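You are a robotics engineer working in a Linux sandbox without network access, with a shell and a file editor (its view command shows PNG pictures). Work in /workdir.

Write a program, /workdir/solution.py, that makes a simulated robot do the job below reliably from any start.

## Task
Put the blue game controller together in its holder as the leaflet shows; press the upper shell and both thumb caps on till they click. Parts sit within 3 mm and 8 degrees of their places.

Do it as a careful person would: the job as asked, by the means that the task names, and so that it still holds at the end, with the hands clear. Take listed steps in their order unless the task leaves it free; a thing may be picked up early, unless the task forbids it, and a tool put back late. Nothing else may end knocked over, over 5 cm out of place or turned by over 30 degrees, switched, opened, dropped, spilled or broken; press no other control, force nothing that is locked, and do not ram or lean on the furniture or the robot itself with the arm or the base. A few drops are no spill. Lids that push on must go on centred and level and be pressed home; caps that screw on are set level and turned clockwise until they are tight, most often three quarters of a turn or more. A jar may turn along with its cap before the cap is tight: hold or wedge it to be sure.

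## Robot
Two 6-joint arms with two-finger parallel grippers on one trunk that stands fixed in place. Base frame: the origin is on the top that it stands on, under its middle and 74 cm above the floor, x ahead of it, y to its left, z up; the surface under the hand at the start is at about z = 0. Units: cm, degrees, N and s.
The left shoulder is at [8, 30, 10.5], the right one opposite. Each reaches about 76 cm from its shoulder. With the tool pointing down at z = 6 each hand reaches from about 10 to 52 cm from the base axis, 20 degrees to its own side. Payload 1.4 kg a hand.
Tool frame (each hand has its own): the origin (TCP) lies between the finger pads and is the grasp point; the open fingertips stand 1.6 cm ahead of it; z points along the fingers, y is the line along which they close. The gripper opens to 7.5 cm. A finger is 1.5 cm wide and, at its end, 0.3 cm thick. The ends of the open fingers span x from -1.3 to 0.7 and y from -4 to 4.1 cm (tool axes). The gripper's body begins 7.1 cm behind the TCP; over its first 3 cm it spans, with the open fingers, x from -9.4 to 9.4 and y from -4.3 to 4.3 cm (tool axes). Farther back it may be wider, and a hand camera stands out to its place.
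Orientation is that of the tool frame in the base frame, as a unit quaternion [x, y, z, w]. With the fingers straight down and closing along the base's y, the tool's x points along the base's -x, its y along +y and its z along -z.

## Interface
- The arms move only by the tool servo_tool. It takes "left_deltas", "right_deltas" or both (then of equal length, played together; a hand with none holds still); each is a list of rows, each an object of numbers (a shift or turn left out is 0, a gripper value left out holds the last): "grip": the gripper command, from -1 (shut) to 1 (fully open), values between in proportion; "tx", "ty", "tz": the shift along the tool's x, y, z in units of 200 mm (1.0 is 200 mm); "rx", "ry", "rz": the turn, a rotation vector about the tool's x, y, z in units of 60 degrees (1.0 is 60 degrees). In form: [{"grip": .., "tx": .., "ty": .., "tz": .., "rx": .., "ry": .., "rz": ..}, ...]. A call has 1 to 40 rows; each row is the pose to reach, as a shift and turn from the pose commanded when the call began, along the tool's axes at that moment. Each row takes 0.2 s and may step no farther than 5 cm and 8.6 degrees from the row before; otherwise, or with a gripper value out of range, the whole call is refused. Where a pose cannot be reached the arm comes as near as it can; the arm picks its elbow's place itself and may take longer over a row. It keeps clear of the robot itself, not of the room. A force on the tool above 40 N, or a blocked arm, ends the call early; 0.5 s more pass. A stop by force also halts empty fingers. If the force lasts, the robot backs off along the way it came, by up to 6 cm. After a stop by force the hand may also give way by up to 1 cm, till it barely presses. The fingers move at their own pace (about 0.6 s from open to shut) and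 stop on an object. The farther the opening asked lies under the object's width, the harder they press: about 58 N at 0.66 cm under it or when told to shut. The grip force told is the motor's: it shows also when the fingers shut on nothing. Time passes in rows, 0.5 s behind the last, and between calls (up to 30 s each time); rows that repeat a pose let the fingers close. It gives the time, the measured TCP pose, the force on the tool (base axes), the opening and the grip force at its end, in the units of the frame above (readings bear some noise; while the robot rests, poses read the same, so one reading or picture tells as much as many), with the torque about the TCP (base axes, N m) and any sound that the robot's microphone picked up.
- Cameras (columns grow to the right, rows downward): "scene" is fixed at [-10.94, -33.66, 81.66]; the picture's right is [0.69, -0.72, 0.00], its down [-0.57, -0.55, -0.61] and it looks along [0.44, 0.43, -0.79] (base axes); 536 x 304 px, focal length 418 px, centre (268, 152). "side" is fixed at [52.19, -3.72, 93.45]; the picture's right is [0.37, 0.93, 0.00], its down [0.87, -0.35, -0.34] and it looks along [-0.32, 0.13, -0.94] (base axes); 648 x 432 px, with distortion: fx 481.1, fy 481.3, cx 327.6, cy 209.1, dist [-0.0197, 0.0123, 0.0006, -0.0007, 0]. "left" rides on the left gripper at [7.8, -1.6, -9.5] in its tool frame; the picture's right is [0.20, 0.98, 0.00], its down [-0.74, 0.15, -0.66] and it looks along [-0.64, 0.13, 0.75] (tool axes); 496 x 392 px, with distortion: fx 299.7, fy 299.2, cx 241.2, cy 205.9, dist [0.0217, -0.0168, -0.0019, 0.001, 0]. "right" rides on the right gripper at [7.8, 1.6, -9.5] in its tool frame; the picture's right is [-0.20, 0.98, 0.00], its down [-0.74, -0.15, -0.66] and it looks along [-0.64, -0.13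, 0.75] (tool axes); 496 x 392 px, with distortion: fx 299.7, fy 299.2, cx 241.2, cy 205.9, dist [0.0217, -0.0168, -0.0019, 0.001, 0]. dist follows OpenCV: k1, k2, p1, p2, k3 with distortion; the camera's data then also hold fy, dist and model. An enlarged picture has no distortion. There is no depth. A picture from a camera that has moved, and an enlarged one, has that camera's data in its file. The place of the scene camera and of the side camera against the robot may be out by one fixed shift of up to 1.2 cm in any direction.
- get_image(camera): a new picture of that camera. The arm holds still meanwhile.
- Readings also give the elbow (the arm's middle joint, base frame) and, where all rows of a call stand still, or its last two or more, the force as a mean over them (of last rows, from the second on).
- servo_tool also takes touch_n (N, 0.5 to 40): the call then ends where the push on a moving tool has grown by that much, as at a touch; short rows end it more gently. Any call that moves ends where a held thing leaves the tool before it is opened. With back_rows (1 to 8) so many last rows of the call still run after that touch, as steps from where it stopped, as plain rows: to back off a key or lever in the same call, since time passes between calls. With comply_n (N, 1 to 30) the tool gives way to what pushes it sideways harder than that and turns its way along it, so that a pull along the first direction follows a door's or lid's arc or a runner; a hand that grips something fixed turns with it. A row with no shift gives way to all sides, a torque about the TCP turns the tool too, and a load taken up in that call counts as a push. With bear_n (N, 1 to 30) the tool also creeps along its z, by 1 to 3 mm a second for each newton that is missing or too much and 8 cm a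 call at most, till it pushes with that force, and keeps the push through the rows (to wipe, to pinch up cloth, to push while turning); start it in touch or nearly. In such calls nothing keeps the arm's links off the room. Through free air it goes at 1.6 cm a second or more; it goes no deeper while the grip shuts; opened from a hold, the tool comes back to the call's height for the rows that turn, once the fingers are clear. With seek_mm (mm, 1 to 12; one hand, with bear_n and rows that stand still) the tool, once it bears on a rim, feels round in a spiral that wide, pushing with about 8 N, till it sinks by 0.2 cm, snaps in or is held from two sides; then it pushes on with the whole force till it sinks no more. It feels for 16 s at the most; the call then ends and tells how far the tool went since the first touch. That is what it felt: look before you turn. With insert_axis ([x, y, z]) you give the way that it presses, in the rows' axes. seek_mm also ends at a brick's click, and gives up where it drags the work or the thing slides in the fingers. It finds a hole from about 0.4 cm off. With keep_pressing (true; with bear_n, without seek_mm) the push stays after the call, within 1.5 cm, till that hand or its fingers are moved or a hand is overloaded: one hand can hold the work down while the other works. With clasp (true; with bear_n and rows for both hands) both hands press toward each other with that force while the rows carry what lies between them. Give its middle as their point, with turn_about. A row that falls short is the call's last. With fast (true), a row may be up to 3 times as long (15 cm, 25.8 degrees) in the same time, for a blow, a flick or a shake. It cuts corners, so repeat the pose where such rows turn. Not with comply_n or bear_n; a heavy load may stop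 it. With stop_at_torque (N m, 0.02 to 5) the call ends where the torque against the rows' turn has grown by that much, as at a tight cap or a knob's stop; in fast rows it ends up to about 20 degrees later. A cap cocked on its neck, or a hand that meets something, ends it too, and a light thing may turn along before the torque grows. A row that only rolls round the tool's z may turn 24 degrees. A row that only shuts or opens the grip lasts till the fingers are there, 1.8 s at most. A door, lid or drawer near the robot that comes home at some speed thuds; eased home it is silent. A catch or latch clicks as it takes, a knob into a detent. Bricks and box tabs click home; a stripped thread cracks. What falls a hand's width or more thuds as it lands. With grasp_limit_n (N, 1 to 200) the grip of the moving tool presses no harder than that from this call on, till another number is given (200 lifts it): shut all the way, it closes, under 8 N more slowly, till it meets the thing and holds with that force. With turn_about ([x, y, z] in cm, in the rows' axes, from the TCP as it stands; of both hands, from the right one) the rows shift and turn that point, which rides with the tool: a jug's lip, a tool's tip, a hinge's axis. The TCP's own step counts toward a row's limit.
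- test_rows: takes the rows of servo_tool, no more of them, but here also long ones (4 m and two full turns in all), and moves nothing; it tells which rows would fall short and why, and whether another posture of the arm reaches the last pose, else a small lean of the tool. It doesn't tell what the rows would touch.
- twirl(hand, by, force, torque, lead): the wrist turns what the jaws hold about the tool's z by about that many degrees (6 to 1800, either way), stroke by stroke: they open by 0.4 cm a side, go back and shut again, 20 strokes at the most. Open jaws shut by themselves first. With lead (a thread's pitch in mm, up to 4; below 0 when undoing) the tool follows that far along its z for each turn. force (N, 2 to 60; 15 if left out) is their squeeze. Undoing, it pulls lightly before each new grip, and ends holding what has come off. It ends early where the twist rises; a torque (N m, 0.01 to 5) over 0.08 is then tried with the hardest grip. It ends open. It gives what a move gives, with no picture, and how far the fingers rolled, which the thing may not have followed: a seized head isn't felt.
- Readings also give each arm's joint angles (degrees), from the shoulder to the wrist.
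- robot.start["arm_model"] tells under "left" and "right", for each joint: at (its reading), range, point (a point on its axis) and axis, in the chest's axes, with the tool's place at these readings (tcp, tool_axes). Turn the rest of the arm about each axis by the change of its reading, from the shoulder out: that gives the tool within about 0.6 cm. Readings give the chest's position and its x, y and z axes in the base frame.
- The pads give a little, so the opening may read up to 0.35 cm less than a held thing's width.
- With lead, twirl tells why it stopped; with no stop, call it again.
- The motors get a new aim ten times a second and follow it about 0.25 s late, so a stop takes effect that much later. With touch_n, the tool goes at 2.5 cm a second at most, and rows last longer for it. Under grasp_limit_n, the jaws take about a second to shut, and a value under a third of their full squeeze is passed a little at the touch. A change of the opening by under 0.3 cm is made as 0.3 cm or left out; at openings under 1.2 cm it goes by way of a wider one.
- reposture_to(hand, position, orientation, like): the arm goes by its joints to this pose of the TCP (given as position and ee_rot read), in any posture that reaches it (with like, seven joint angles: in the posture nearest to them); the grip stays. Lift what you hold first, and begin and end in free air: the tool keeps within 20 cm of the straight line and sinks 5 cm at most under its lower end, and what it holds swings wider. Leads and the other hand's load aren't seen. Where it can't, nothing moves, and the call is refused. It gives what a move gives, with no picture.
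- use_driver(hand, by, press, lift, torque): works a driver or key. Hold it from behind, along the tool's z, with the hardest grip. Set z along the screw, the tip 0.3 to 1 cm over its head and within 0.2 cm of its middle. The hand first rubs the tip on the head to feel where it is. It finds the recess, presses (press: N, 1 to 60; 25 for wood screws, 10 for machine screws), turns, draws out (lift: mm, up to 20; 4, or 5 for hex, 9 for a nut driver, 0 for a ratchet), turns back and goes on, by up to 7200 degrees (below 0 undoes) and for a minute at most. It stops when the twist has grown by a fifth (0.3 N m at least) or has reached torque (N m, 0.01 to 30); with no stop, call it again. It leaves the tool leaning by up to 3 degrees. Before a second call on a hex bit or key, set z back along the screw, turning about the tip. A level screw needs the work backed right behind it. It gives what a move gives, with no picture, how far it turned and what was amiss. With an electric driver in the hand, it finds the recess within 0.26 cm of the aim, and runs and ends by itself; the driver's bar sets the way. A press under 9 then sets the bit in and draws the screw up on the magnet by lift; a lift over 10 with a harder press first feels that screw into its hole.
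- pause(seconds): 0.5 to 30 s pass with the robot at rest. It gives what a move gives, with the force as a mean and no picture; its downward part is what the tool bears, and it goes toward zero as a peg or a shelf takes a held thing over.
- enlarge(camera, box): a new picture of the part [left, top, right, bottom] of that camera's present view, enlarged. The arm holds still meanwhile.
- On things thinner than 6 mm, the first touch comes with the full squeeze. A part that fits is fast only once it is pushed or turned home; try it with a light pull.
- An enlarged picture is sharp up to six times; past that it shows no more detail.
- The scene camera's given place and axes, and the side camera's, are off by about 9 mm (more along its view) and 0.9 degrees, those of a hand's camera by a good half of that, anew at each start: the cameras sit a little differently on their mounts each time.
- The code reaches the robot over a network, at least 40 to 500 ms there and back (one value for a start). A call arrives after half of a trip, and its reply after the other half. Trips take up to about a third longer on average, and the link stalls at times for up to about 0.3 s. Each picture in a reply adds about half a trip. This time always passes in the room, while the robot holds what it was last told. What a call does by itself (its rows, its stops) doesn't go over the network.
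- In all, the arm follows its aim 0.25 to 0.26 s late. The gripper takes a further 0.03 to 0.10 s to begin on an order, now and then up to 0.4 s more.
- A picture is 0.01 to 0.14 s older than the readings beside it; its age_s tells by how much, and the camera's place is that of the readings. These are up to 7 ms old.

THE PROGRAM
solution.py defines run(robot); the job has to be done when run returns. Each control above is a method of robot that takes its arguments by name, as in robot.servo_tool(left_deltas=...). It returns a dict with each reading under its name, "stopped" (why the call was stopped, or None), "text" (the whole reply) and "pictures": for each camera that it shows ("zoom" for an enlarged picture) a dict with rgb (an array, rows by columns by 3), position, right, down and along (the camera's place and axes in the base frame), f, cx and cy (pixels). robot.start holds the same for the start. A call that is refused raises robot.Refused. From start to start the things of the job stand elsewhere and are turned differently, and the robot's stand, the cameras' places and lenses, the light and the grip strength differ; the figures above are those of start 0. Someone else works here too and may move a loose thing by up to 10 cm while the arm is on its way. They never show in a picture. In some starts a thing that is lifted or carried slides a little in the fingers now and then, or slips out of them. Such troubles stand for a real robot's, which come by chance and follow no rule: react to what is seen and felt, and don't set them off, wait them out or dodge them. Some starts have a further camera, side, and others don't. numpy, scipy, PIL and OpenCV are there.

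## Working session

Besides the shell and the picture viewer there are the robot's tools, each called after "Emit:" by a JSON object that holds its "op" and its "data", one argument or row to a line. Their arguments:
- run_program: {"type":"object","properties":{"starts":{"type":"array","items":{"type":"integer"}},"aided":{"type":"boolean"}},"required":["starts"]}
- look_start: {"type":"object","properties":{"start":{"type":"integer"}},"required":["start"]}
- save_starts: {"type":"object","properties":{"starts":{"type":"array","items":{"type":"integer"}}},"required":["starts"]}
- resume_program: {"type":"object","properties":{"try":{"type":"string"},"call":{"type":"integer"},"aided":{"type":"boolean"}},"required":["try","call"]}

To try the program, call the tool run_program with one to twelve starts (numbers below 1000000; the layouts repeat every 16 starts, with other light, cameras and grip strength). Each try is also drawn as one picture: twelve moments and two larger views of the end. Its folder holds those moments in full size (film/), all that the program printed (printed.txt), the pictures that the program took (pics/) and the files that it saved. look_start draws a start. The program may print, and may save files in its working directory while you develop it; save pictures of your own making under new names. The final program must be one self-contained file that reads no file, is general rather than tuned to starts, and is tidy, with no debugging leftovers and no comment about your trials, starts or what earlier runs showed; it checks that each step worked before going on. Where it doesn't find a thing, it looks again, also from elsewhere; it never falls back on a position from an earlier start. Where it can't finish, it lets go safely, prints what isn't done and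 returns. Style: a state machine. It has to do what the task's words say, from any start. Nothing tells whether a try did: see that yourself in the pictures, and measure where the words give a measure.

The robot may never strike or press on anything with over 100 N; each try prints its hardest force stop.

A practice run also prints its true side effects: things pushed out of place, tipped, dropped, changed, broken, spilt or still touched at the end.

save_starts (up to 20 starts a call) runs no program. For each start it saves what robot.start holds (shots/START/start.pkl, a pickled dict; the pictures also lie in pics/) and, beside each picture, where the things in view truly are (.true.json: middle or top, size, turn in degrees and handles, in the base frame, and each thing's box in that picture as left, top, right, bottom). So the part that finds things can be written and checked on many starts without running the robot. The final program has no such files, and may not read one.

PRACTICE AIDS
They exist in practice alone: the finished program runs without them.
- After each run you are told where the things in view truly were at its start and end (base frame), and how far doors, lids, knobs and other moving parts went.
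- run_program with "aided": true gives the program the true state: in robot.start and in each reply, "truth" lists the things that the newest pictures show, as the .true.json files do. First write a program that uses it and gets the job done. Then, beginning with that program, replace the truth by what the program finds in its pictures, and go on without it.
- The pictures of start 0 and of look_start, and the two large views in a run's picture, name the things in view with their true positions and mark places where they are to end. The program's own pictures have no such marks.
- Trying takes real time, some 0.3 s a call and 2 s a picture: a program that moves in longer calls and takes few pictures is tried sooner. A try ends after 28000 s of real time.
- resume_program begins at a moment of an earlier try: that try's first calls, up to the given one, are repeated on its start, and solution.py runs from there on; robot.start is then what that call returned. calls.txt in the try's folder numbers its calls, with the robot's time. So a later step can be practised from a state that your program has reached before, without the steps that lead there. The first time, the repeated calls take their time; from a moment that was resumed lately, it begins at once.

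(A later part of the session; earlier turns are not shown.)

```bash
cd /workdir && cat src/h_bench.py src/i_plan.py
```

```text
# ---------------------------------------------------------------- the bench and what lies on it

CELL, CLUTTER_HEIGHT = 0.5, 3.2
CELLS = np.stack(np.meshgrid(np.arange(-10, 72, CELL), np.arange(-55, 90, CELL), [0.0], indexing="ij"), -1)[:, :, 0]
EMPTY_HOLDER = joined([(PLATE, np.eye(4)), (LOWER_SHELL, np.eye(4))])
FACING_YAW = -90.0


def at_cells(grid, points):
    index = np.round((points[..., :2] - CELLS[0, 0, :2]) / CELL).astype(int)
    return grid[tuple(np.moveaxis(np.clip(index, 0, np.array(grid.shape) - 1), -1, 0))]


def in_sight(view, cells, solids, slant):
    """Which cells a view shows, at less than `slant` degrees from straight above."""
    pixels, depth = view.project(cells)
    eye = view.pose[:3, 3]
    shown = view.holds(pixels, 4) & (depth > 1)
    shown &= np.linalg.norm(cells[..., :2] - eye[:2], axis=-1) < eye[2] * np.tan(np.radians(slant))
    for solid in solids:
        shown[shown] = ~solid.hides(eye, cells[shown], 0.4)
    return shown


class TopView:
    """A view laid out on the table's cells, with its colours told against the table's."""

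    def __init__(self, view, shown):
        colours = opponent(view.sample(view.project(CELLS)[0]))
        greenest = np.quantile(colours[shown, 1], 0.6)
        table = np.median(colours[shown & (colours[..., 1] <= greenest)], axis=0)
        light, red, yellow = np.moveaxis(colours - table, -1, 0)
        self.view, self.shown = view, shown
        grey = (red > 0.08) & (yellow > -0.3)
        self.tints = {"warm": (red > 0.25) & (yellow > 0.3), "blue": yellow < -0.3,
                      "green": (red < -0.11) & (yellow > -0.2), "light": grey & (light > 0.15),
                      "dark": grey & (light < -0.22) & (yellow < 0.2)}
        self.bare = (np.hypot(red, yellow) < 0.11) & (light < 0.3) & ~self.tints["dark"]

    def blobs(self, tint, height):
        """Middle, area and length of each patch of a tint, for things of about this height."""
        mask = ndimage.binary_closing(self.tints[tint] & self.shown, np.ones((3, 3)))
        labels, count = ndimage.label(mask, np.ones((3, 3)))
        for label in range(1, count + 1):
            cells = CELLS[labels == label]
            middle = self.view.on_plane(self.view.project(cells.mean(0))[0], height)[0]
            yield middle, len(cells) * CELL ** 2, 2 * np.linalg.norm(cells - cells.mean(0), axis=1).max()


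class Clutter:
    """The cells on which something stands, as one obstacle."""

    def __init__(self, taken):
        self.distance = ndimage.distance_transform_edt(~taken) * CELL

    def gaps(self, points):
        return np.maximum(at_cells(self.distance, points), points[..., 2] - CLUTTER_HEIGHT)


class Bench:
    """What is known about the holder, the parts and the table round them."""

    def __init__(self, link):
        self.left, self.right = Hand(link, "left"), Hand(link, "right")
        self.cameras = [Camera(link, name) for name in ("scene", "side") if name in link.start["pictures"]]
        self.parts = controller_parts()
        self.built = {"plate": (PLATE, np.eye(4)), "lower shell": (LOWER_SHELL, np.eye(4))}
        self.free, self.taken = np.zeros((2, *CELLS.shape[:2]), bool)
        self.holder = self.leaflet = self.relief = self.furniture = self.table = None

    # ------------------------------------------------ the holder

    def find_holder(self, camera):
        """Look for the lower shell on its plate."""
        view = camera.look()
        shown = in_sight(view, CELLS, [], 72) & (np.abs(CELLS[..., 0] - 30) < 25) & (np.abs(CELLS[..., 1] - 10) < 50)
        if shown.sum() < 400:
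            return False
        fits = [best_fit(camera.look(middle, 28), EMPTY_HOLDER, [flat(*middle[:2], 0, FACING_YAW + yaw) for yaw in range(-30, 31, 5)],
                         3.0, (1, 1, *camera.doubt, 6), camera.in_front())
                for middle, area, _ in TopView(view, shown).blobs("blue", RIM) if area > 30]
        best = max(fits, key=lambda fit: fit.score, default=None)
        if best is not None and best.score > 0.3:
            self.put_holder(flat(*best.pose[:2, 3], 0, yaw_of(best.pose)))
        return self.holder is not None

    def put_holder(self, T):
        self.holder, self.furniture = T, furniture(T, self.leaflet)
        local = apply(inv(T), CELLS)
        self.table = (local[..., 0] > -31.5) & (np.abs(local[..., 1] + 3) < 40)
        self.table &= np.all([solid.gaps(CELLS) > 0 for solid in self.furniture], axis=0)
        self.relief = Relief(self.assembly()[0], T)

    def find_leaflet(self, hand):
        """See how the leaflet stands behind the holder."""
        guesses = [self.holder @ flat(0, LEAFLET_SETBACK, 0, yaw) for yaw in range(-6, 7, 2)]
        fit = best_fit(hand.look(), leaflet_mesh(), guesses, 6.0, (2, 2, 0.2, 1, 1, 3), hand.in_front())
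        if fit.score > 0.45 and fit.doubt[:2].max() < 0.6:
            self.leaflet = flat(*fit.pose[:2, 3], 0, yaw_of(fit.pose))
            self.put_holder(self.holder)

    def set_built(self, part, built):
        self.built.pop(part.name, None)
        if built:
            self.built[part.name] = (part.mesh, part.seat)
        self.relief, part.pose = Relief(self.assembly()[0], self.holder), None

    def over_holder(self, point, margin=0.0):
        return bounds(PLATE, self.holder).gaps(np.r_[point[:2], -2.0]) < margin

    def assembly(self, names=None):
        """The named things in the holder as one mesh, and the others as placed meshes."""
        names = list(self.built) if names is None else names
        return (joined([self.built[name] for name in names if name in self.built]),
                [(mesh, self.holder @ T) for name, (mesh, T) in self.built.items() if name not in names])

    def assembly_height(self):
        return self.assembly()[0].points[:, 2].max()

    def sight_holder(self, camera, view, radius):
        """Fit the holder, if the view shows it."""
        corners = apply(self.holder, OUTLINE @ np.eye(2, 3))
        if in_sight(view, corners, self.blinds(camera), 66).mean() < 0.5:
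            return None
        mesh, front = self.assembly()[0], camera.in_front()
        guess = sweep(view, mesh, [self.holder @ flat(yaw=yaw) for yaw in (-6, -3, 0, 3, 6)], radius, front)
        if not guess:
            return None
        fit = close_fit([view], mesh, guess[0][1], (1, 1, *camera.doubt, 4), front)
        return fit if fit.score > 0.42 else None

    # ------------------------------------------------ the parts

    def blinds(self, camera):
        """Solids that hide the table from a camera."""
        return self.furniture + (gripper_solids(camera.pose, camera.opening) if isinstance(camera, Hand) else [])

    def surroundings(self, camera, view, point):
        """The placed meshes that a view may show round a part at a point."""
        return camera.in_front() + [backdrop(view, self.assembly()[0], self.holder)] * int(self.over_holder(point, 2.0))

    def lies_flat(self, part, T, leeway=1.0):
        on_table = T[2, 3] < 0.75 * leeway or not part.broad
        return tilt_of(T) < 5.5 * leeway and on_table and not self.over_holder(apply(T, part.middle))

    @staticmethod
    def slack(camera, part, tilt=None):
        """How far a part may seem to be off.  A small one that stands on the table tells little of the hand's tilt."""
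        spin = 0.01 if part.round else 6
        if tilt is not None:
            return 1, 1, 0.1 * tilt, tilt, tilt, spin
        return 1, 1, camera.doubt[0], *(camera.doubt[1:] if part.broad else np.maximum(camera.doubt[1:] - 1.2, 0.1)), spin

    def locate(self, camera, view, part, near, radius):
        """Fit a part within a radius of a point: upright, or else leaning on something or tipped over."""
        others, place = self.surroundings(camera, view, near), flat(*near[:2], self.relief.height(near))
        upright = best_fit(view, part.mesh, [place @ T for T in part.upright], radius, self.slack(camera, part), others)
        on_table = not self.over_holder(near)
        if on_table and (upright.likeness > 0.65 or not (part.broad or part.fallen)):
            return upright
        middle = apply(upright.pose, part.middle)
        guesses = [flat(*middle[:2], place[2, 3]) @ part.resting(upright.pose[:3, :3] @ turn((x, y, 0)))
                   for x, y in itertools.product((-14, 0, 14), repeat=2)]
        fits = [best_fit(view, part.mesh, guesses, 1.0, self.slack(camera, part, 8), others)]
        if part.fallen and part.tipped:
            fits.append(best_fit(view, part.mesh, [place @ T for T in part.tipped], radius, self.slack(camera, part, 8), others, 5))
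        askew = max(fits, key=lambda fit: fit.likeness)
        better = askew.likeness > upright.likeness + 0.06 * on_table and not self.lies_flat(part, askew.pose)
        return askew if better else upright

    def missing(self):
        """The parts that aren't known to lie anywhere; of two that look alike only the first."""
        unknown = [part for part in self.parts if part.name not in self.built and part.pose is None]
        return [part for k, part in enumerate(unknown) if all(part.mesh is not other.mesh for other in unknown[:k])]

    def lose(self, part):
        """Note that a part may now lie anywhere and anyhow."""
        part.pose = None
        for other in self.parts:
            other.fallen |= other.mesh is part.mesh

    def search(self, camera):
        """Look for the missing parts on the table in a camera's view."""
        view = camera.look()
        holder = self.sight_holder(camera, view, 5.0)
        if holder is not None:
            camera.anchor(holder, self.holder)
            view.pose = self.holder @ inv(holder.pose) @ view.pose
        shown = in_sight(view, CELLS, self.blinds(camera) + [bounds(PLATE, self.holder)], 66) & self.table
        if shown.sum() < 200:
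            return
        top = TopView(view, shown)
        for tint in top.tints:
            for middle, area, length in top.blobs(tint, 1.0):
                parts = [part for part in self.missing() if part.tint == tint and length < 25
                         and 1 / (1 + part.fallen) <= area / part.areas[0] and area / part.areas[1] <= 1 + part.fallen]
                known = [apply(part.pose, part.middle) for part in self.lying() if part.tint == tint]
                if parts and all(norm(point[:2] - middle[:2]) > 2.0 for point in known):
                    size = max(norm(part.size) for part in parts)
                    self.identify(camera, parts, middle, 1.0 + max(size / 8, (length - size) / 2))
        self.chart(camera, view)

    def search_holder(self, camera, part, first):
        """Look over the holder bit by bit for a part that has fallen on it, beginning near a point."""
        span = 4.0 if part.broad else 2.5
        spots = apply(self.holder, [(x, y, 1.5) for x in np.linspace(span - 10, 10 - span, round(10 / span))
                                    for y in np.linspace(span - 6.5, 6.5 - span, round(6.5 / span))])
        best = 0.0
        for spot in sorted(spots, key=lambda spot: norm(spot - first)):
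            fit = self.locate(camera, camera.look(spot, norm(part.size) + 2 * span), part, spot, span)
            if fit.likeness > best and part.shown_by(fit) and not self.is_built(part, fit.pose):
                best, part.pose = fit.likeness, fit.pose
            if best > 0.6:
                break

    def is_built(self, part, T):
        """Whether what has been taken for a part is really a like one in its seat."""
        return any(other.name in self.built and other.tint == part.tint
                   and norm((apply(self.holder @ other.seat, other.middle) - apply(T, part.middle))[:2]) < 1.2
                   for other in self.parts)

    def identify(self, camera, parts, middle, radius):
        """Take a closer look at a blob that may be one of some parts."""
        view = camera.look(middle, max(norm(part.size) for part in parts) + 2 * radius)
        rivals = [part for part in self.parts if part.tint == parts[0].tint and part.name not in self.built
                  and (part in parts or norm(part.size - parts[0].size) < 0.1 and part.mesh is not parts[0].mesh)]
        fit, part = max(((self.locate(camera, view, part, middle, radius), part) for part in rivals),
                        key=lambda pair: pair[0].likeness)
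        if part in parts and part.shown_by(fit):
            part.pose = flat(*fit.pose[:2, 3], 0, yaw_of(fit.pose)) if self.lies_flat(part, fit.pose) else fit.pose

    def lying_on(self, part):
        """A part that lies on top of this one, if any."""
        points = apply(part.pose, part.outline)
        return next((other for other in self.lying(part)
                     if apply(other.pose, other.outline)[:, 2].mean() > points[:, 2].mean() + 0.5
                     and (bounds(other.mesh, other.pose).gaps(points) < -0.4).mean() > 0.08), None)

    def lying(self, but=None):
        return [part for part in self.parts if part.pose is not None and part is not but]

    # ------------------------------------------------ room on the table

    def things(self, but=None):
        """Solids round the holder and the parts."""
        return ([bounds(PLATE, self.holder), bounds(self.assembly(list(self.built)[1:])[0], self.holder)]
                + [bounds(part.mesh, part.pose) for part in self.lying(but)])

    def chart(self, camera, view, held=()):
        """Note which cells a hand's view shows bare and which taken by things that aren't known."""
        shown = in_sight(view, CELLS, self.blinds(camera) + self.things() + list(held), 58) & self.table
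        if isinstance(camera, Hand) and shown.sum() > 200:
            bare = ndimage.binary_closing(TopView(view, shown).bare | ~shown, border_value=1)
            self.free[shown], self.taken[shown] = bare[shown], ~bare[shown]

    def covered_by(self, part):
        return np.zeros_like(self.free) if part.pose is None else bounds(part.mesh, part.pose).gaps(CELLS) < 1.2

    def room(self, hand, part=None):
        """The obstacles for a hand: the fixed ones, and the loose ones too if it is to handle a part."""
        loose = []
        if part is not None:
            loose = self.things(part)[2:] + [self.relief, Clutter(self.taken & ~self.covered_by(part) | ~self.table)]
        return Room(hand, self.right if hand is self.left else self.left, self.furniture, loose)

    def elbow_room(self, part, free, own_place):
        """For each cell, the distance to the nearest one that isn't free for the part."""
        free = np.where(self.covered_by(part), own_place, free) & self.table
        free &= np.all([thing.gaps(CELLS) > 0 for thing in self.things(part)], axis=0)
        return ndimage.distance_transform_edt(ndimage.binary_closing(free)) * CELL

    def viewpoint(self, unseen):
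        """The hand and pose that show the most of the unseen cells, and all the cells that they show."""
        cells, options = CELLS[unseen][::8], []
        for hand in (self.left, self.right):
            room = self.room(hand)
            for (radius, height, pitch), bearing, roll in itertools.product(
                    ((14, 12, 5), (24, 12, 0), (34, 12, 0), (44, 12, 0), (24, 20, 18), (34, 20, 18)),
                    range(-80, 81, 16), (-105, -70, -35, 0, 35, 70, 105)):
                T = room.waypoint(radius, bearing, 0, height) @ pose(rotation=turn((0, -pitch, 0)) @ turn((0, 0, roll)))
                T = T @ pose(rotation=turn((0, 15 * (abs(roll) > 60), 0)))
                options.append((self.shows(hand, T, cells).sum() * (1.0 if hand is self.left else 0.6), hand, T, room))
        for gain, hand, T, room in sorted(options, key=lambda option: -option[0]):
            if gain > 12 and room.cost(T, FULL_OPENING, 0.0) < 5 and room.route(T, FULL_OPENING):
                return hand, T, self.shows(hand, T, CELLS)
        return None

    def shows(self, hand, T, cells):
        hand.lens.pose = T @ hand.mount
        blinds = self.furniture[:2] + [bounds(LOWER_SHELL, raised(self.holder, 1.0))] + gripper_solids(T, FULL_OPENING)
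        return in_sight(hand.lens, cells, blinds, 55)

    def work_area(self, extra=0.0):
        """The cells within reach on which parts may lie: in front of the robot, from the side wall to the next station."""
        reach = np.min([np.linalg.norm(CELLS[..., :2] - hand.arm.base, axis=-1) for hand in (self.left, self.right)], 0)
        station = (apply(inv(self.holder), CELLS)[..., 0] < 40 + extra) & (CELLS[..., 0] > 8 - extra)
        return self.table & station & (reach > 7) & (reach < 60)


# ---------------------------------------------------------------- planning a move

HOVER, RAKE_WAY = 5.5, 9.0
LEANS = (0, 15, -15, 27, -30, 36, 43)


class Move:
    """One handling of a part that lies at `source`.  `grasp` is the tool's pose in the part's frame.

    The part goes to its seat, unless it has a `spot` on the table to be set down at, turned as in
    `rest`, or is only raked along the table by `pull`.
    """

    def __init__(self, cost, hand, part, hold, grasp, source, opening):
        self.cost, self.hand, self.part, self.hold = cost, hand, part, hold
        self.grasp, self.source, self.opening = grasp, source, opening
        self.rest, self.spot, self.pull = part.upright[0], None, None

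    def at_hand(self):
        """Whether the hand already stands over the part as this move needs it."""
        offset = inv(self.source @ self.grasp) @ self.hand.pose
        return norm(offset[:2, 3]) < 3.5 and angle_between(np.eye(4), offset) < 20


class Planner:
    """Chooses how to bring a part to its seat: at once, or by way of a free spot on the table."""

    def __init__(self, bench, part):
        self.bench, self.part = bench, part
        self.rooms = {hand: bench.room(hand, part) for hand in (bench.left, bench.right)}
        free = bench.room(bench.left)
        self.seating = {hold: free.cost(bench.holder @ part.seat @ hold.tool(), hold.width + 1, 2.0)
                        for hold in part.holds}
        self.things = bench.things(part)

    def priced(self, move):
        tool, middle = move.source @ move.grasp, apply(move.source, [self.part.middle])
        eye = apply(tool, move.hand.mount[:3, 3])
        move.cost += self.rooms[move.hand].cost(tool, move.opening, HOVER) + self.part.misgiving(tool)
        move.cost += 15 * any(thing.gaps(middle) > 0.3 and thing.hides(eye, middle, 0.2) for thing in self.things)
        move.cost -= min(1 + 1.5 * self.part.approaches, 8) * move.at_hand()
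        return move

    def picks(self, hand, sources, hold, lean=0.0, cant=0.0, extra=0.0):
        """The feasible moves that take the part from some poses with a given hold."""
        grasp, moves = hold.tool(lean, cant), []
        for T in sources:
            for slack, risk in ((1.6, 0.0), (0.9, 3.0)):
                opening = min(max(hold.width, 0.8) + slack, FULL_OPENING)
                moves.append(self.priced(Move(extra + risk, hand, self.part, hold, grasp, T, opening)))
                if moves[-1].cost < extra + 3:
                    break
        return [move for move in moves if move.cost < np.inf]

    def direct(self, source):
        """The best move from a pose to the seat, or None."""
        holds = [hold for hold in self.part.holds if self.seating[hold] < np.inf]
        if self.part.round:
            holds = sorted(holds, key=self.seating.get)[:1]
        sources = self.part.turned(source)
        moves = [move for hold in holds for move in self.picks(self.bench.left, sources, hold, extra=self.seating[hold])]
        return min(moves, key=lambda move: move.cost, default=None)

    def liftings(self, source):
        """Moves that lift the part as it is from a pose."""
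        part, moves = self.part, []
        holds = part.holds[:1] if part.round else part.holds + part.spare_holds
        for lean, cant in itertools.chain(zip(LEANS, itertools.repeat(0)), itertools.product((15, -15, 32), (14, -14))):
            awkward = (lean / 18) ** 2 + abs(cant) / 3
            if sum(move.cost < awkward for move in moves) > 1:
                continue
            for hand, hold in itertools.product(self.rooms, holds):
                if not cant or hold.width < 2.3 and not part.broad:
                    offside = norm(hold.middle) / 4 * (hold not in part.holds) + (hold.width < 0.6)
                    moves += self.picks(hand, part.turned(source), hold, lean, cant, awkward + offside)
        return moves

    def rightings(self):
        """Moves that take the tipped part leaning one way, and set it down leaning the other."""
        part, moves = self.part, []
        for hold, lean in itertools.product(part.righting_holds(), LEANS):
            grasp = hold.tool(lean)
            ways = [DOWN @ pose(rotation=turn((0, -other, 0))) @ inv(grasp) for other in range(-30, 44)]
            rest = part.resting(min(ways, key=tilt_of)[:3, :3])
            rest = raised(rest, max(0.25 - lowest_tip(rest @ grasp, 0), 0))
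            extra = max(tilt_of(rest) - 12, 0) / 1.5 + 20 * (tilt_of(rest) > tilt_of(part.pose) - 30) + (lean / 30) ** 2
            for hand in self.rooms:
                for move in self.picks(hand, [part.pose], hold, lean, extra=extra):
                    move.rest = rest
                    moves.append(move)
        return moves

    def rakings(self):
        """Moves that reach behind the part and draw it to where it is easier to lift."""
        part, moves = self.part, []
        elbow_room = self.bench.elbow_room(part, ~self.bench.taken, True)
        for hand, yaw, lean, offside in itertools.product(self.rooms, range(0, 360, 10), (15, 27, 36, 43), (0, 0.7, -0.7)):
            behind = turn((0, 0, yaw))[:, 0]
            middle = apply(flat(yaw=yaw), ((part.outline @ behind).max() + 1.0, offside, 0))
            hold, pull = Hold(yaw, 1.5, 0.35, middle[:2]), -RAKE_WAY * part.pose[:3, :3] @ behind
            way = [apply(pose(share * pull) @ part.pose, part.outline) for share in (0.5, 0.75, 1.0)]
            if at_cells(elbow_room, np.vstack(way)).min() > 0:
                cost = 3 + abs(wrap(yaw, 90)) / 15 + 3 * abs(offside)
                cost += self.rooms[hand].cost(pose(pull) @ part.pose @ hold.tool(lean), hold.width, HOVER)
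                moves.append(self.priced(Move(cost, hand, part, hold, hold.tool(lean), part.pose, hold.width)))
                moves[-1].pull = pull
        moves = sorted((move for move in moves if move.cost < np.inf), key=lambda move: move.cost)[:4]
        for move in moves:
            move.cost += min((onward.cost for onward in self.liftings(pose(move.pull) @ part.pose)), default=np.inf)
        return moves

    def spots(self, move, elbow_room):
        """Free places on the table as (awkwardness, x, y), the best first."""
        cells, room = CELLS[::5, ::5], elbow_room[::5, ::5]
        reach = [np.linalg.norm(cells[..., :2] - arm.base, axis=-1) for arm in (move.hand.arm, self.bench.left.arm)]
        way = sum(np.linalg.norm(cells - T[:3, 3], axis=-1) for T in (move.source, self.bench.holder))
        cost = sum(((distance - 30) / 14) ** 2 for distance in reach) + way / 30
        cost += np.maximum(self.part.size[0] / 2 + 3 - room, 0) / 2
        fits = room > self.part.size[1] / 3 + 0.8
        return sorted(zip(cost[fits], *cells[fits].T[:2]))[:60]

    def relay(self, moves, own_place=False):
        """Give one of the moves a free spot, if possible one from which the part goes straight to its seat."""
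        part, best, least = self.part, None, np.inf
        elbow_room = self.bench.elbow_room(part, self.bench.free, own_place)
        for awkward, x, y in self.spots(moves[0], elbow_room):
            for place in (flat(x, y, 0, yaw) for yaw in range(0, 360, 30)):
                room = at_cells(elbow_room, apply(place @ moves[0].rest, part.outline)).min()
                base = awkward + max(2.5 - room, 0) ** 2 * 2
                if room < 0.8 or base + moves[0].cost > least - 0.5:
                    continue
                cost, k = min((base + move.cost + self.rooms[move.hand].cost(place @ move.rest @ move.grasp, move.opening, HOVER), k)
                              for k, move in enumerate(moves[:4]))
                if cost < least:
                    onward = self.direct(place @ part.resting(turn((0, 0, yaw_of(moves[k].rest)))))
                    cost += 30 + 2 * self.bench.left.arm.distance(place) if onward is None else onward.cost
                    if cost < least:
                        best, least, spot = moves[k], cost, place @ moves[k].rest
        if best is not None:
            best.spot = spot
        return best

    def choose(self, to_seat):
        """The next move; one that only sets the part down elsewhere, unless it may go `to_seat`."""
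        part, tipped = self.part, tilt_of(self.part.pose) > 40
        direct = self.direct(part.pose) if to_seat and not tipped else None
        moves = sorted(self.rightings() if tipped else self.liftings(part.pose), key=lambda move: move.cost)
        least = moves[0].cost if moves else np.inf
        if direct is not None and direct.cost < least + 5:
            return direct
        flat_on_table = self.bench.lies_flat(part, part.pose, 1.6)
        if least > 10 and part.broad and flat_on_table:
            rake = min(self.rakings(), key=lambda move: move.cost, default=None)
            if rake is not None and rake.cost < least:
                return rake
        return (self.relay(moves, to_seat and flat_on_table) if moves else None) or direct
```

```bash
cd /workdir && cat src/j_job.py
```

```text
# ---------------------------------------------------------------- the state machine

class Job:
    """Each state is a method that does one step, checks it and returns the next state.

    `part` is the next one to be built in, `cover` one that has to make way first, and `grip` the
    pose of the held part in the tool's frame.  `unsettled` tells that something has gone wrong
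    at the holder, so that what is built has to be looked over.  `looks` are the ones that are
    left to take in a search which is under way.
    """

    def __init__(self, robot):
        self.link = Link(robot)
        self.bench = Bench(self.link)
        self.hand, self.part = self.bench.left, self.bench.parts[0]
        self.cover = self.move = self.grip = self.looks = None
        self.placed = self.unsettled = False

    def run(self):
        state = self.find_holder
        while state is not None:
            try:
                state = state()
            except Setback as setback:
                print(f"{self.part.name}: {setback}")
                self.part.setbacks += 1
                state = self.recover if self.part.setbacks <= 20 else self.give_up

    # ------------------------------------------------ states: finding things

    def find_holder(self):
        bench = self.bench
        for hand in (bench.left, bench.right):
            hand.calibrate()
        for _ in range(3):
            if any(bench.find_holder(camera) for camera in (*bench.cameras, bench.left, bench.right)):
                return self.take_bearings
            for hand in (bench.left, bench.right):
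                hand.go(raised(hand.pose, 6))
        print("the holder isn't in sight")
        return self.give_up

    def take_bearings(self):
        """Look at the holder from above, and from now on reckon with the place that the hand sees."""
        bench, hand = self.bench, self.bench.left
        if not any(self.overlook_holder(yaw) for yaw in (0, -40, 40)):
            print("the hand camera doesn't show the holder")
            return self.give_up
        bench.put_holder(flat(*(hand.read - hand.pose)[:2, 3]) @ bench.holder)
        hand.error[:2] = 0
        hand.set_fingers(0)
        bench.find_leaflet(hand)
        return self.survey

    def survey(self):
        """Look over the whole work area, for the parts and for free room."""
        self.bench.search(self.bench.left)
        for count, hand in enumerate(self.tour(self.bench.work_area(), 8), 1):
            self.bench.search(hand)
            if count >= 3 and not self.bench.missing():
                break
        return self.next_part

    def next_part(self):
        part = next((part for part in self.bench.parts if part.name not in self.bench.built), None)
        if part is None:
            return self.finish
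        self.part, self.placed, self.looks, self.link.clicks = part, False, None, 0
        return self.plan

    def search(self):
        """Look on for the part; if it doesn't show, clear away what may cover it."""
        bench, part = self.bench, self.part
        looks, self.looks = self.looks or self.looks_around(self.hand.pose[:3, 3]), None
        for _ in looks:
            if part.pose is not None:
                self.looks = looks
                return self.plan
        covers = [other for other in bench.lying() if other.broad and not other.shifted]
        self.cover = max(covers, key=lambda other: (other.pose[2, 3], -other.size[0]), default=None)
        if self.cover is None:
            part.setbacks += 5
            bench.lose(part)
            raise Setback("not found")
        return self.plan

    def review(self):
        """See that the parts which are built in still sit in their places."""
        bench, hand = self.bench, self.bench.left
        hidden = ("battery",) if "board" in bench.built else ()
        parts = [] if "upper shell" in bench.built else bench.parts
        for part in [part for part in parts if part.name in bench.built and part.name not in hidden]:
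            bench.set_built(part, False)
            self.travel(hand, self.hovering(self.easiest(part, part.holds)[1]), FULL_OPENING)
            if self.sits(part):
                bench.set_built(part, True)
            else:
                print(f"{part.name}: knocked out of its place")
                bench.lose(part)
        self.unsettled = False
        return self.next_part

    # ------------------------------------------------ states: fetching a part

    def plan(self):
        if self.cover is None or self.cover.pose is None:
            if self.part.pose is None:
                return self.search
            self.cover = self.bench.lying_on(self.part)
        part = self.cover or self.part
        if self.unsettled and not self.bench.over_holder(apply(part.pose, part.middle)):
            return self.review
        self.choose_move(part)
        return self.approach

    def approach(self):
        """Hover over the part, and see that it still lies there and can be taken as planned."""
        bench, part, hand = self.bench, self.move.part, self.move.hand
        self.travel(hand, self.hovering(self.move.source @ self.move.grasp), self.move.opening)
        if not hand.calibrated:
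            hand.calibrate()
        middle = apply(part.pose, part.middle)
        if bench.over_holder(middle):
            self.anchor_at_holder(1.5)
        fit = bench.locate(hand, hand.look(middle, norm(part.size) + 6), part, middle, 3.0)
        if not part.shown_by(fit) or bench.is_built(part, fit.pose):
            part.pose = None
            part.false_places.append(middle)
            raise Setback(f"the {part.name} isn't where it was seen")
        self.looks = None
        self.take_note(fit)
        astray = (middle - apply(part.pose, part.middle)) * (1, 1, 0)
        if norm(astray) < 2.5 and not bench.over_holder(middle):
            hand.shift(astray / 2)
            part.pose = pose(astray / 2) @ part.pose
        part.approaches += 1
        bench.chart(hand, hand.look())
        if bench.lying_on(part) is not None:
            self.cover = bench.lying_on(part)
            return self.plan
        self.choose_move(part)
        if not self.move.at_hand():
            return self.approach
        if not hand.reaches(self.move.source @ self.move.grasp):
            part.failed_grasps.append(self.move.source @ self.move.grasp)
            return self.plan
        return self.come_down

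    def come_down(self):
        """Lower the fingers round the part in stages, with a look after each."""
        bench, hand, move, part = self.bench, self.hand, self.move, self.move.part
        part.pose = move.source
        tips = lowest_tip(part.pose @ move.grasp, move.opening)
        top = apply(part.pose, part.outline)[:, 2].max()
        for rise in (max(top + 1.5, HOVER - 1) - tips, top + 0.6 - tips, 0.1):
            self.check(hand.go(backed(part.pose @ move.grasp, rise), move.opening, pace=3.0 if rise > 1.5 else 1.0))
            middle = apply(part.pose, part.middle)
            view = hand.look(middle, norm(part.size) + 1)
            slack = bench.slack(hand, part, None if bench.lies_flat(part, part.pose) else 3)
            fit = close_fit([view], part.mesh, part.pose, slack, bench.surroundings(hand, view, middle), 0.6)
            if fit.score < 0.25:
                part.pose = None
                raise Setback(f"the {part.name} has gone from under the hand")
            self.take_note(fit)
        self.check(hand.settle(part.pose @ move.grasp))
        return self.grasp if move.pull is None else self.rake

    def rake(self):
        """Draw the part over the table."""
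        hand, move, start = self.hand, self.move, self.hand.put_right(self.hand.aim)
        hand.go(pose(move.pull) @ start, pace=0.6, gain=0.0)
        move.part.pose = pose(0.85 * (hand.pose - start)[:3, 3] * (1, 1, 0)) @ move.part.pose
        hand.go(pose(0.92 * move.pull) @ start, gain=0.0)
        self.withdraw()
        return self.plan

    def grasp(self):
        """Shut the fingers and lift the part."""
        hand, move, part = self.hand, self.move, self.move.part
        hand.set_fingers(0, grasp_limit_n=12 if part.soft else 30)
        self.grip = move.hold.squared(inv(hand.pose) @ part.pose)
        part.pose, part.approaches = None, 0
        if not (self.holding() and self.fit_held([self.view_of_held()], shift=(0.2, 0.2, 0.06))):
            part.failed_grasps.append(move.source @ move.grasp)
            self.let_go(move.opening)
            self.bench.lose(part)
            raise Setback(f"the fingers didn't get hold of the {part.name}")
        self.check(hand.go(self.hovering(hand.pose), pace=1.5, gain=0.0))
        self.check_hold()
        return self.carry if move.spot is None else self.set_aside

    def set_aside(self):
        """Set the part down on a free spot."""
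        bench, hand, move, part = self.bench, self.hand, self.move, self.move.part
        for _ in range(3):
            self.travel(hand, self.hovering(move.spot @ inv(self.grip)))
            self.check_hold()
            bench.chart(hand, hand.look(), [block(hand.pose @ self.grip, part.mesh.points.min(0), part.mesh.points.max(0))])
            if at_cells(bench.taken, apply(move.spot, part.outline)).mean() < 0.1 or not Planner(bench, part).relay([move]):
                break
        self.fit_held([self.view_of_held()])
        goal = move.spot @ inv(self.grip)
        goal = raised(goal, max(0.2 - lowest_tip(goal, 0), 0))
        self.check(hand.settle(raised(goal, 1.0), within=0.15))
        hand.go(raised(goal, -0.45), pace=0.3, gain=0.0)
        self.check_hold()
        rotation = move.spot[:3, :3] if tilt_of(move.spot) > 40 else turn((0, 0, yaw_of(move.spot)))
        part.pose = flat(*self.held_middle()[:2]) @ part.resting(rotation)
        part.shifted, self.cover = True, None
        self.let_go(move.opening)
        return self.plan

    # ------------------------------------------------ states: seating a part

    def carry(self):
        self.travel(self.hand, self.hovering(self.over_seat(0)))
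        self.measure(wide=True)
        return self.insert

    def insert(self):
        """Line the part up just over its seat and lower it; where it catches, try again."""
        hand, part = self.hand, self.part
        hover = part.entry + 0.3
        self.check(hand.go(self.over_seat(hover + 0.3), pace=1.0))
        for gain in (0.9, 0.7, 0.5, 0.5):
            self.check(hand.go(self.over_seat(hover), gain=gain))
            miss = self.measure()
            if gain < 0.9 and norm(miss[:2]) < 0.08 and norm(miss[3:]) < 1.0:
                break
        gain = 0.4
        for attempt in range(12):
            aside = flat(yaw=137 * attempt) @ flat(0.02 * max(attempt - 3, 0))
            hand.go(pose(aside[:3, 3]) @ self.over_seat(hover), gain=gain)
            hand.go(pose(aside[:3, 3]) @ self.over_seat(part.home - 0.62), pace=0.4, gain=0.0)
            if self.link.clicks:
                return self.release
            miss = self.measure()
            if miss[2] < part.home and norm(miss[:2]) < 0.24:
                return self.release
            gain = np.array([0.5, 0.5, 0, 0, 0, 0.5])
        raise Setback("it doesn't go into its seat")

    def release(self):
        self.hand.go(self.over_seat(0.1), gain=0.0)
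        self.let_go(self.move.hold.width + 0.6)
        self.placed, self.part.pressings = True, 0
        return self.inspect

    def inspect(self):
        """See that the part sits in its place, and that it has clicked if it should."""
        part = self.part
        clicked = bool(part.presses and self.link.clicks)
        if not self.sits(part) and not clicked:
            self.placed = False
            self.bench.lose(part)
            raise Setback("it isn't in its place")
        if clicked or not part.presses:
            self.bench.set_built(part, True)
            return self.next_part
        if part.pressings <= len(part.presses):
            return self.press
        self.placed, part.pose = False, self.seat(part)
        raise Setback("it doesn't click")

    def press(self):
        """Press the part from above with the fingertips, harder and harder until it clicks."""
        hand, part = self.hand, self.part
        hold, touch = self.easiest(part, part.presses[part.pressings % len(part.presses)])
        part.pressings += 1
        if angle_between(hand.pose, touch) > 20:
            self.travel(hand, raised(touch, 3.0))
            self.sight_seat(part)
        hand.set_fingers(hold.width, grasp_limit_n=20)
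        self.check(hand.settle(raised(touch, 0.7), pace=1.0))
        hand.go(touch, pace=0.3, gain=0.0)
        start, depth = hand.put_right(hand.aim), 0.0
        while not self.link.clicks and depth < 10:
            depth += 0.6 if hand.force[2] < 30 else 0.2
            if hand.go(raised(start, -depth), pace=0.2, gain=0.0):
                break
        hand.go(start, pace=0.5, gain=0.0)
        hand.go(self.hovering(raised(touch, 2.0)), pace=1.0, gain=0.0)
        return self.inspect

    # ------------------------------------------------ states: setbacks and the end

    def recover(self):
        """After a setback: get the hand clear, and go on from what there is."""
        bench, hand, move = self.bench, self.hand, self.move
        if bench.relief is None or move is None:
            return self.find_holder
        self.unsettled |= bench.over_holder(hand.pose[:3, 3], 4.0)
        if self.grip is not None and self.link.clicks and move.part.presses:
            return self.release
        if self.grip is not None:
            hand.set_fingers(0)
            if self.holding():
                hand.go(self.hovering(hand.pose), pace=1.0, gain=0.0)
                if not Planner(bench, move.part).relay([move]):
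                    move.spot = move.source
                return self.set_aside
            print(f"{move.part.name}: slipped out of the fingers")
            self.grip = None
            bench.lose(move.part)
        elif move.part.pose is not None and move.at_hand():
            move.part.failed_grasps.append(move.source @ move.grasp)
        self.withdraw()
        return self.inspect if self.placed else self.plan

    def give_up(self):
        """Put down what is held, and tell what isn't done."""
        hand = self.hand
        with contextlib.suppress(Setback):
            if self.grip is not None:
                if self.holding():
                    self.travel(hand, self.hovering(self.move.source @ self.move.grasp))
                    hand.go(self.move.source @ self.move.grasp, pace=0.5, touch_n=8)
                self.let_go(self.move.opening)
            if self.move is not None:
                self.withdraw()
        print("not done:", ", ".join(part.name for part in self.bench.parts if part.name not in self.bench.built))
        return None

    def finish(self):
        with contextlib.suppress(Setback):
            self.travel(self.hand, self.hand.home, FULL_OPENING)
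        print("the controller is assembled")
        return None

    # ------------------------------------------------ moving

    @staticmethod
    def check(stopped):
        if stopped:
            raise Setback(stopped)

    def holding(self):
        width = self.move.hold.width
        return max(width - (0.9 if self.move.part.soft else 0.55), 0.15) < self.hand.opening < width + 0.65

    def check_hold(self):
        if not self.holding():
            raise Setback(f"the fingers stand {self.hand.opening:.1f} cm apart, not {self.move.hold.width:.1f}")

    def choose_move(self, part):
        part.moves += 1
        move = Planner(self.bench, part).choose(to_seat=part is self.part and not self.unsettled)
        if move is None or part.moves > 60:
            middle = apply(part.pose, part.middle)
            self.looks = itertools.chain(self.looks_near(middle), self.looks or self.looks_around(middle))
            part.pose = self.cover = None
            raise Setback(f"no way to fetch the {part.name}")
        self.move = move

    def easiest(self, part, holds):
        """The hold that suits the arm best at a part's seat, and the tool's pose there."""
        room = self.bench.room(self.bench.left)
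        options = [(hold, self.seat(part) @ hold.tool()) for hold in holds]
        return min(options, key=lambda option: room.cost(option[1], option[0].width + 1, 2.0))

    def hovering(self, tool):
        """The pose over a tool pose at which the fingers and what they hold clear all things on the table."""
        low = apply(tool, (0, 0, FINGER_TIP))[2]
        if self.grip is not None:
            low = min(low, apply(tool @ self.grip, self.move.part.outline)[:, 2].min())
        tops = [apply(part.pose, part.outline)[:, 2].max() + 1.5 for part in self.bench.lying()]
        return backed(tool, max(max(self.bench.assembly_height() + 2.0, HOVER, *tops) - low, 0.0))

    def travel(self, hand, goal, opening=None):
        """Take a hand to a pose over the table; the other one goes home first."""
        if hand is not self.hand:
            self.travel(self.hand, self.hand.home, FULL_OPENING)
            self.hand = hand
        way = self.bench.room(hand).route(goal, opening or hand.opening)
        if way is None:
            if self.grip is None and self.move is not None:
                self.move.part.failed_grasps.append(self.move.source @ self.move.grasp)
            raise Setback("no free way")
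        self.check(hand.play(way, opening) or hand.go(goal))

    def let_go(self, opening):
        self.grip = None
        self.hand.set_fingers(opening)
        self.withdraw()

    def withdraw(self):
        """Draw the fingers out along their length."""
        hand = self.hand
        if self.hovering(hand.pose)[2, 3] > hand.pose[2, 3] + 0.7:
            hand.go(backed(hand.pose, 1.5), pace=0.75, gain=0.0)
            hand.go(self.hovering(hand.pose))

    # ------------------------------------------------ looking

    def tour(self, unseen, stops):
        """Take the hands round until their cameras have had some cells in view."""
        for _ in range(stops):
            viewpoint = self.bench.viewpoint(unseen)
            if viewpoint is None:
                return
            hand, goal, shown = viewpoint
            self.travel(hand, goal, FULL_OPENING)
            unseen &= ~shown
            yield hand

    def looks_around(self, point):
        """Look for the part in one way after the other, beginning about a point."""
        bench, part = self.bench, self.part
        on_holder = self.looks_at_holder(point)
        self.hand.set_fingers(FULL_OPENING)
        yield bench.search(self.hand)
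        if bench.over_holder(point, 2.0):
            yield from on_holder
        yield from self.looks_near(point)
        yield from map(bench.search, bench.cameras)
        yield from on_holder
        yield from map(bench.search, itertools.chain(self.tour(bench.work_area(12), 12), bench.cameras))
        self.unsettled |= part.fallen

    def looks_near(self, point):
        nearby = self.bench.table & (np.linalg.norm(CELLS[..., :2] - point[:2], axis=-1) < 13)
        return map(self.bench.search, self.tour(nearby, 3))

    def looks_at_holder(self, point):
        for yaw in (0, -50) if self.part.fallen and self.unsettled else ():
            self.overlook_holder(yaw)
            yield self.bench.search_holder(self.bench.left, self.part, point)

    def overlook_holder(self, yaw):
        """Take the left hand high over the holder, and tell whether it shows there."""
        hand = self.bench.left
        self.travel(hand, self.bench.holder @ flat(0, 0, 13, yaw - FACING_YAW) @ DOWN, FULL_OPENING)
        if not hand.calibrated:
            hand.calibrate()
        return self.anchor_at_holder(6.0)

    def anchor_at_holder(self, radius):
        fit = self.bench.sight_holder(self.hand, self.hand.look(), radius)
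        if fit is not None:
            self.hand.anchor(fit, self.bench.holder)
        return fit is not None

    def take_note(self, fit):
        """Take over a close fit of the part.  If it lies on the table, that also tells the hand's error."""
        bench, hand, part, before = self.bench, self.hand, self.move.part, self.hand.pose
        low = apply(fit.pose, part.outline)[:, 2].min()
        if bench.lies_flat(part, fit.pose, max(hand.doubt[1] / 1.8, 1.0)):
            hand.anchor(fit, flat(*fit.pose[:2, 3], 0, yaw_of(fit.pose)))
            hand.shift((before - hand.pose)[:3, 3] * (1, 1, 0))
        elif (low < 0.3 or not part.broad) and not bench.over_holder(apply(fit.pose, part.middle)):
            hand.shift((0, 0, -low))
        part.pose = hand.pose @ inv(before) @ fit.pose

    def seat(self, part):
        return self.bench.holder @ part.seat

    def sight_seat(self, part):
        """Put the hand's pose right by the things round a part's seat, and give a close view of it."""
        bench, hand = self.bench, self.hand
        hand.set_fingers(FULL_OPENING)
        views = [hand.look(), hand.look(apply(self.seat(part), part.middle), norm(part.size) + 3)]
        guides, others = bench.assembly(part.guides)
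        others += hand.in_front() + [(part.mesh, self.seat(part))]
        fit = close_fit(views, guides, bench.holder, (1, 1, *hand.doubt, 3), others, 0.8)
        if fit.score > 0.3:
            hand.anchor(fit, bench.holder)
            views[1].pose = hand.pose @ hand.mount
        return views[1]

    def sits(self, part):
        """Whether the part shows in its seat; one that has yet to click may stand a little proud."""
        view, seat = self.sight_seat(part), self.seat(part)
        others = self.hand.in_front() + self.bench.assembly([])[1]
        fit = close_fit([view], part.mesh, seat, (0.2, 0.2, 0.2, 3, 3, 0.01 if part.round else 3), others)
        seen, expected = (apply(T, part.middle) for T in (fit.pose, seat))
        miss = step_between(seat, reckoned(seen, view.pose[:3, 3], expected, (0.06, 0.06, 0.3), part.depth_doubt) @ fit.pose)
        return fit.score > 0.3 and norm(miss[:2]) < 0.22 and abs(miss[2]) < (0.5 if part.presses else 0.2) and norm(miss[3:]) < 6

    # ------------------------------------------------ the held part

    def over_seat(self, height):
        """The tool's pose at which the held part is so high over its seat."""
        return raised(self.seat(self.part), height) @ inv(self.grip)

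    def held_middle(self):
        return apply(self.hand.pose @ self.grip, self.move.part.middle)

    def view_of_held(self):
        return self.hand.look(self.held_middle(), norm(self.move.part.size) + 1)

    def held_mesh(self):
        """The held part's shape: a soft one is squashed between the pads."""
        part, across = self.move.part, self.grip[1, :3]
        if not part.soft:
            return part.mesh
        squash = 1 - (self.hand.opening + 0.08) / self.move.hold.width
        return joined([(part.mesh, pose(rotation=np.eye(3) - squash * np.outer(across, across)))])

    def fit_held(self, views, others=(), shift=(0.05, 0.05, 0.2)):
        """See how the part sits in the fingers, if it shows.  `shift` is how far it may have slid since the last look."""
        hand, part, pinch = self.hand, self.move.part, self.move.hold.pinch
        expected, mesh, others = hand.pose @ self.grip, self.held_mesh(), hand.in_front() + list(others)
        pivot, slack = apply(expected, pinch), (0.3, 0.3, 0.3, *((0.7, 0.7, 0.01) if part.round else (1, 1, 3)))
        fit = close_fit(views, mesh, expected, slack, others)
        if fit.score < 0.5:
            swung = [pose(pivot, turn(hand.pose[:3, 1] * angle)) @ pose(-pivot) @ expected for angle in range(-30, 31, 5)]
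            slid = close_fit(views, mesh, best_fit(views[0], mesh, swung, 1.0, slack, others).pose, slack, others)
            if slid.score > max(fit.score + 0.08, 0.45):
                fit, shift = slid, np.maximum(shift, 0.12)
        if fit.score < 0.2:
            return None
        self.grip = inv(hand.pose) @ reckoned(apply(fit.pose, pinch), views[0].pose[:3, 3], pivot, shift, part.depth_doubt) @ fit.pose
        return fit

    def measure(self, wide=False):
        """Fit the held part and its guides in the same pictures.  Gives the step from its seat to the part."""
        bench, hand, part = self.bench, self.hand, self.part
        self.check_hold()
        views = [hand.look(), hand.look(apply(hand.pose @ self.grip, part.focus), part.field)]
        guides, others = bench.assembly(part.guides)
        held = self.fit_held(views[::-1] if part.broad else views[1:], others + [(guides, bench.holder)])
        if held is None:
            raise Setback("it doesn't show between the fingers")
        if tilt_of(self.move.grasp @ self.grip) > 11 or held.score < 0.36:
            raise Setback("it has shifted in the fingers")
        others += hand.in_front() + [(self.held_mesh(), held.pose)]
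        starts = sweep(views[0], guides, [bench.holder @ flat(yaw=yaw) for yaw in (-3, 0, 3)], 2.0, others) if wide else []
        fit = close_fit(views, guides, starts[0][1] if starts else bench.holder, (1, 1, *hand.doubt, 3), others)
        if fit.score < 0.3:
            raise Setback("the holder doesn't show as it should")
        hand.anchor(fit, bench.holder)
        return step_between(self.seat(part), hand.pose @ self.grip)


def run(robot):
    Job(robot).run()
```

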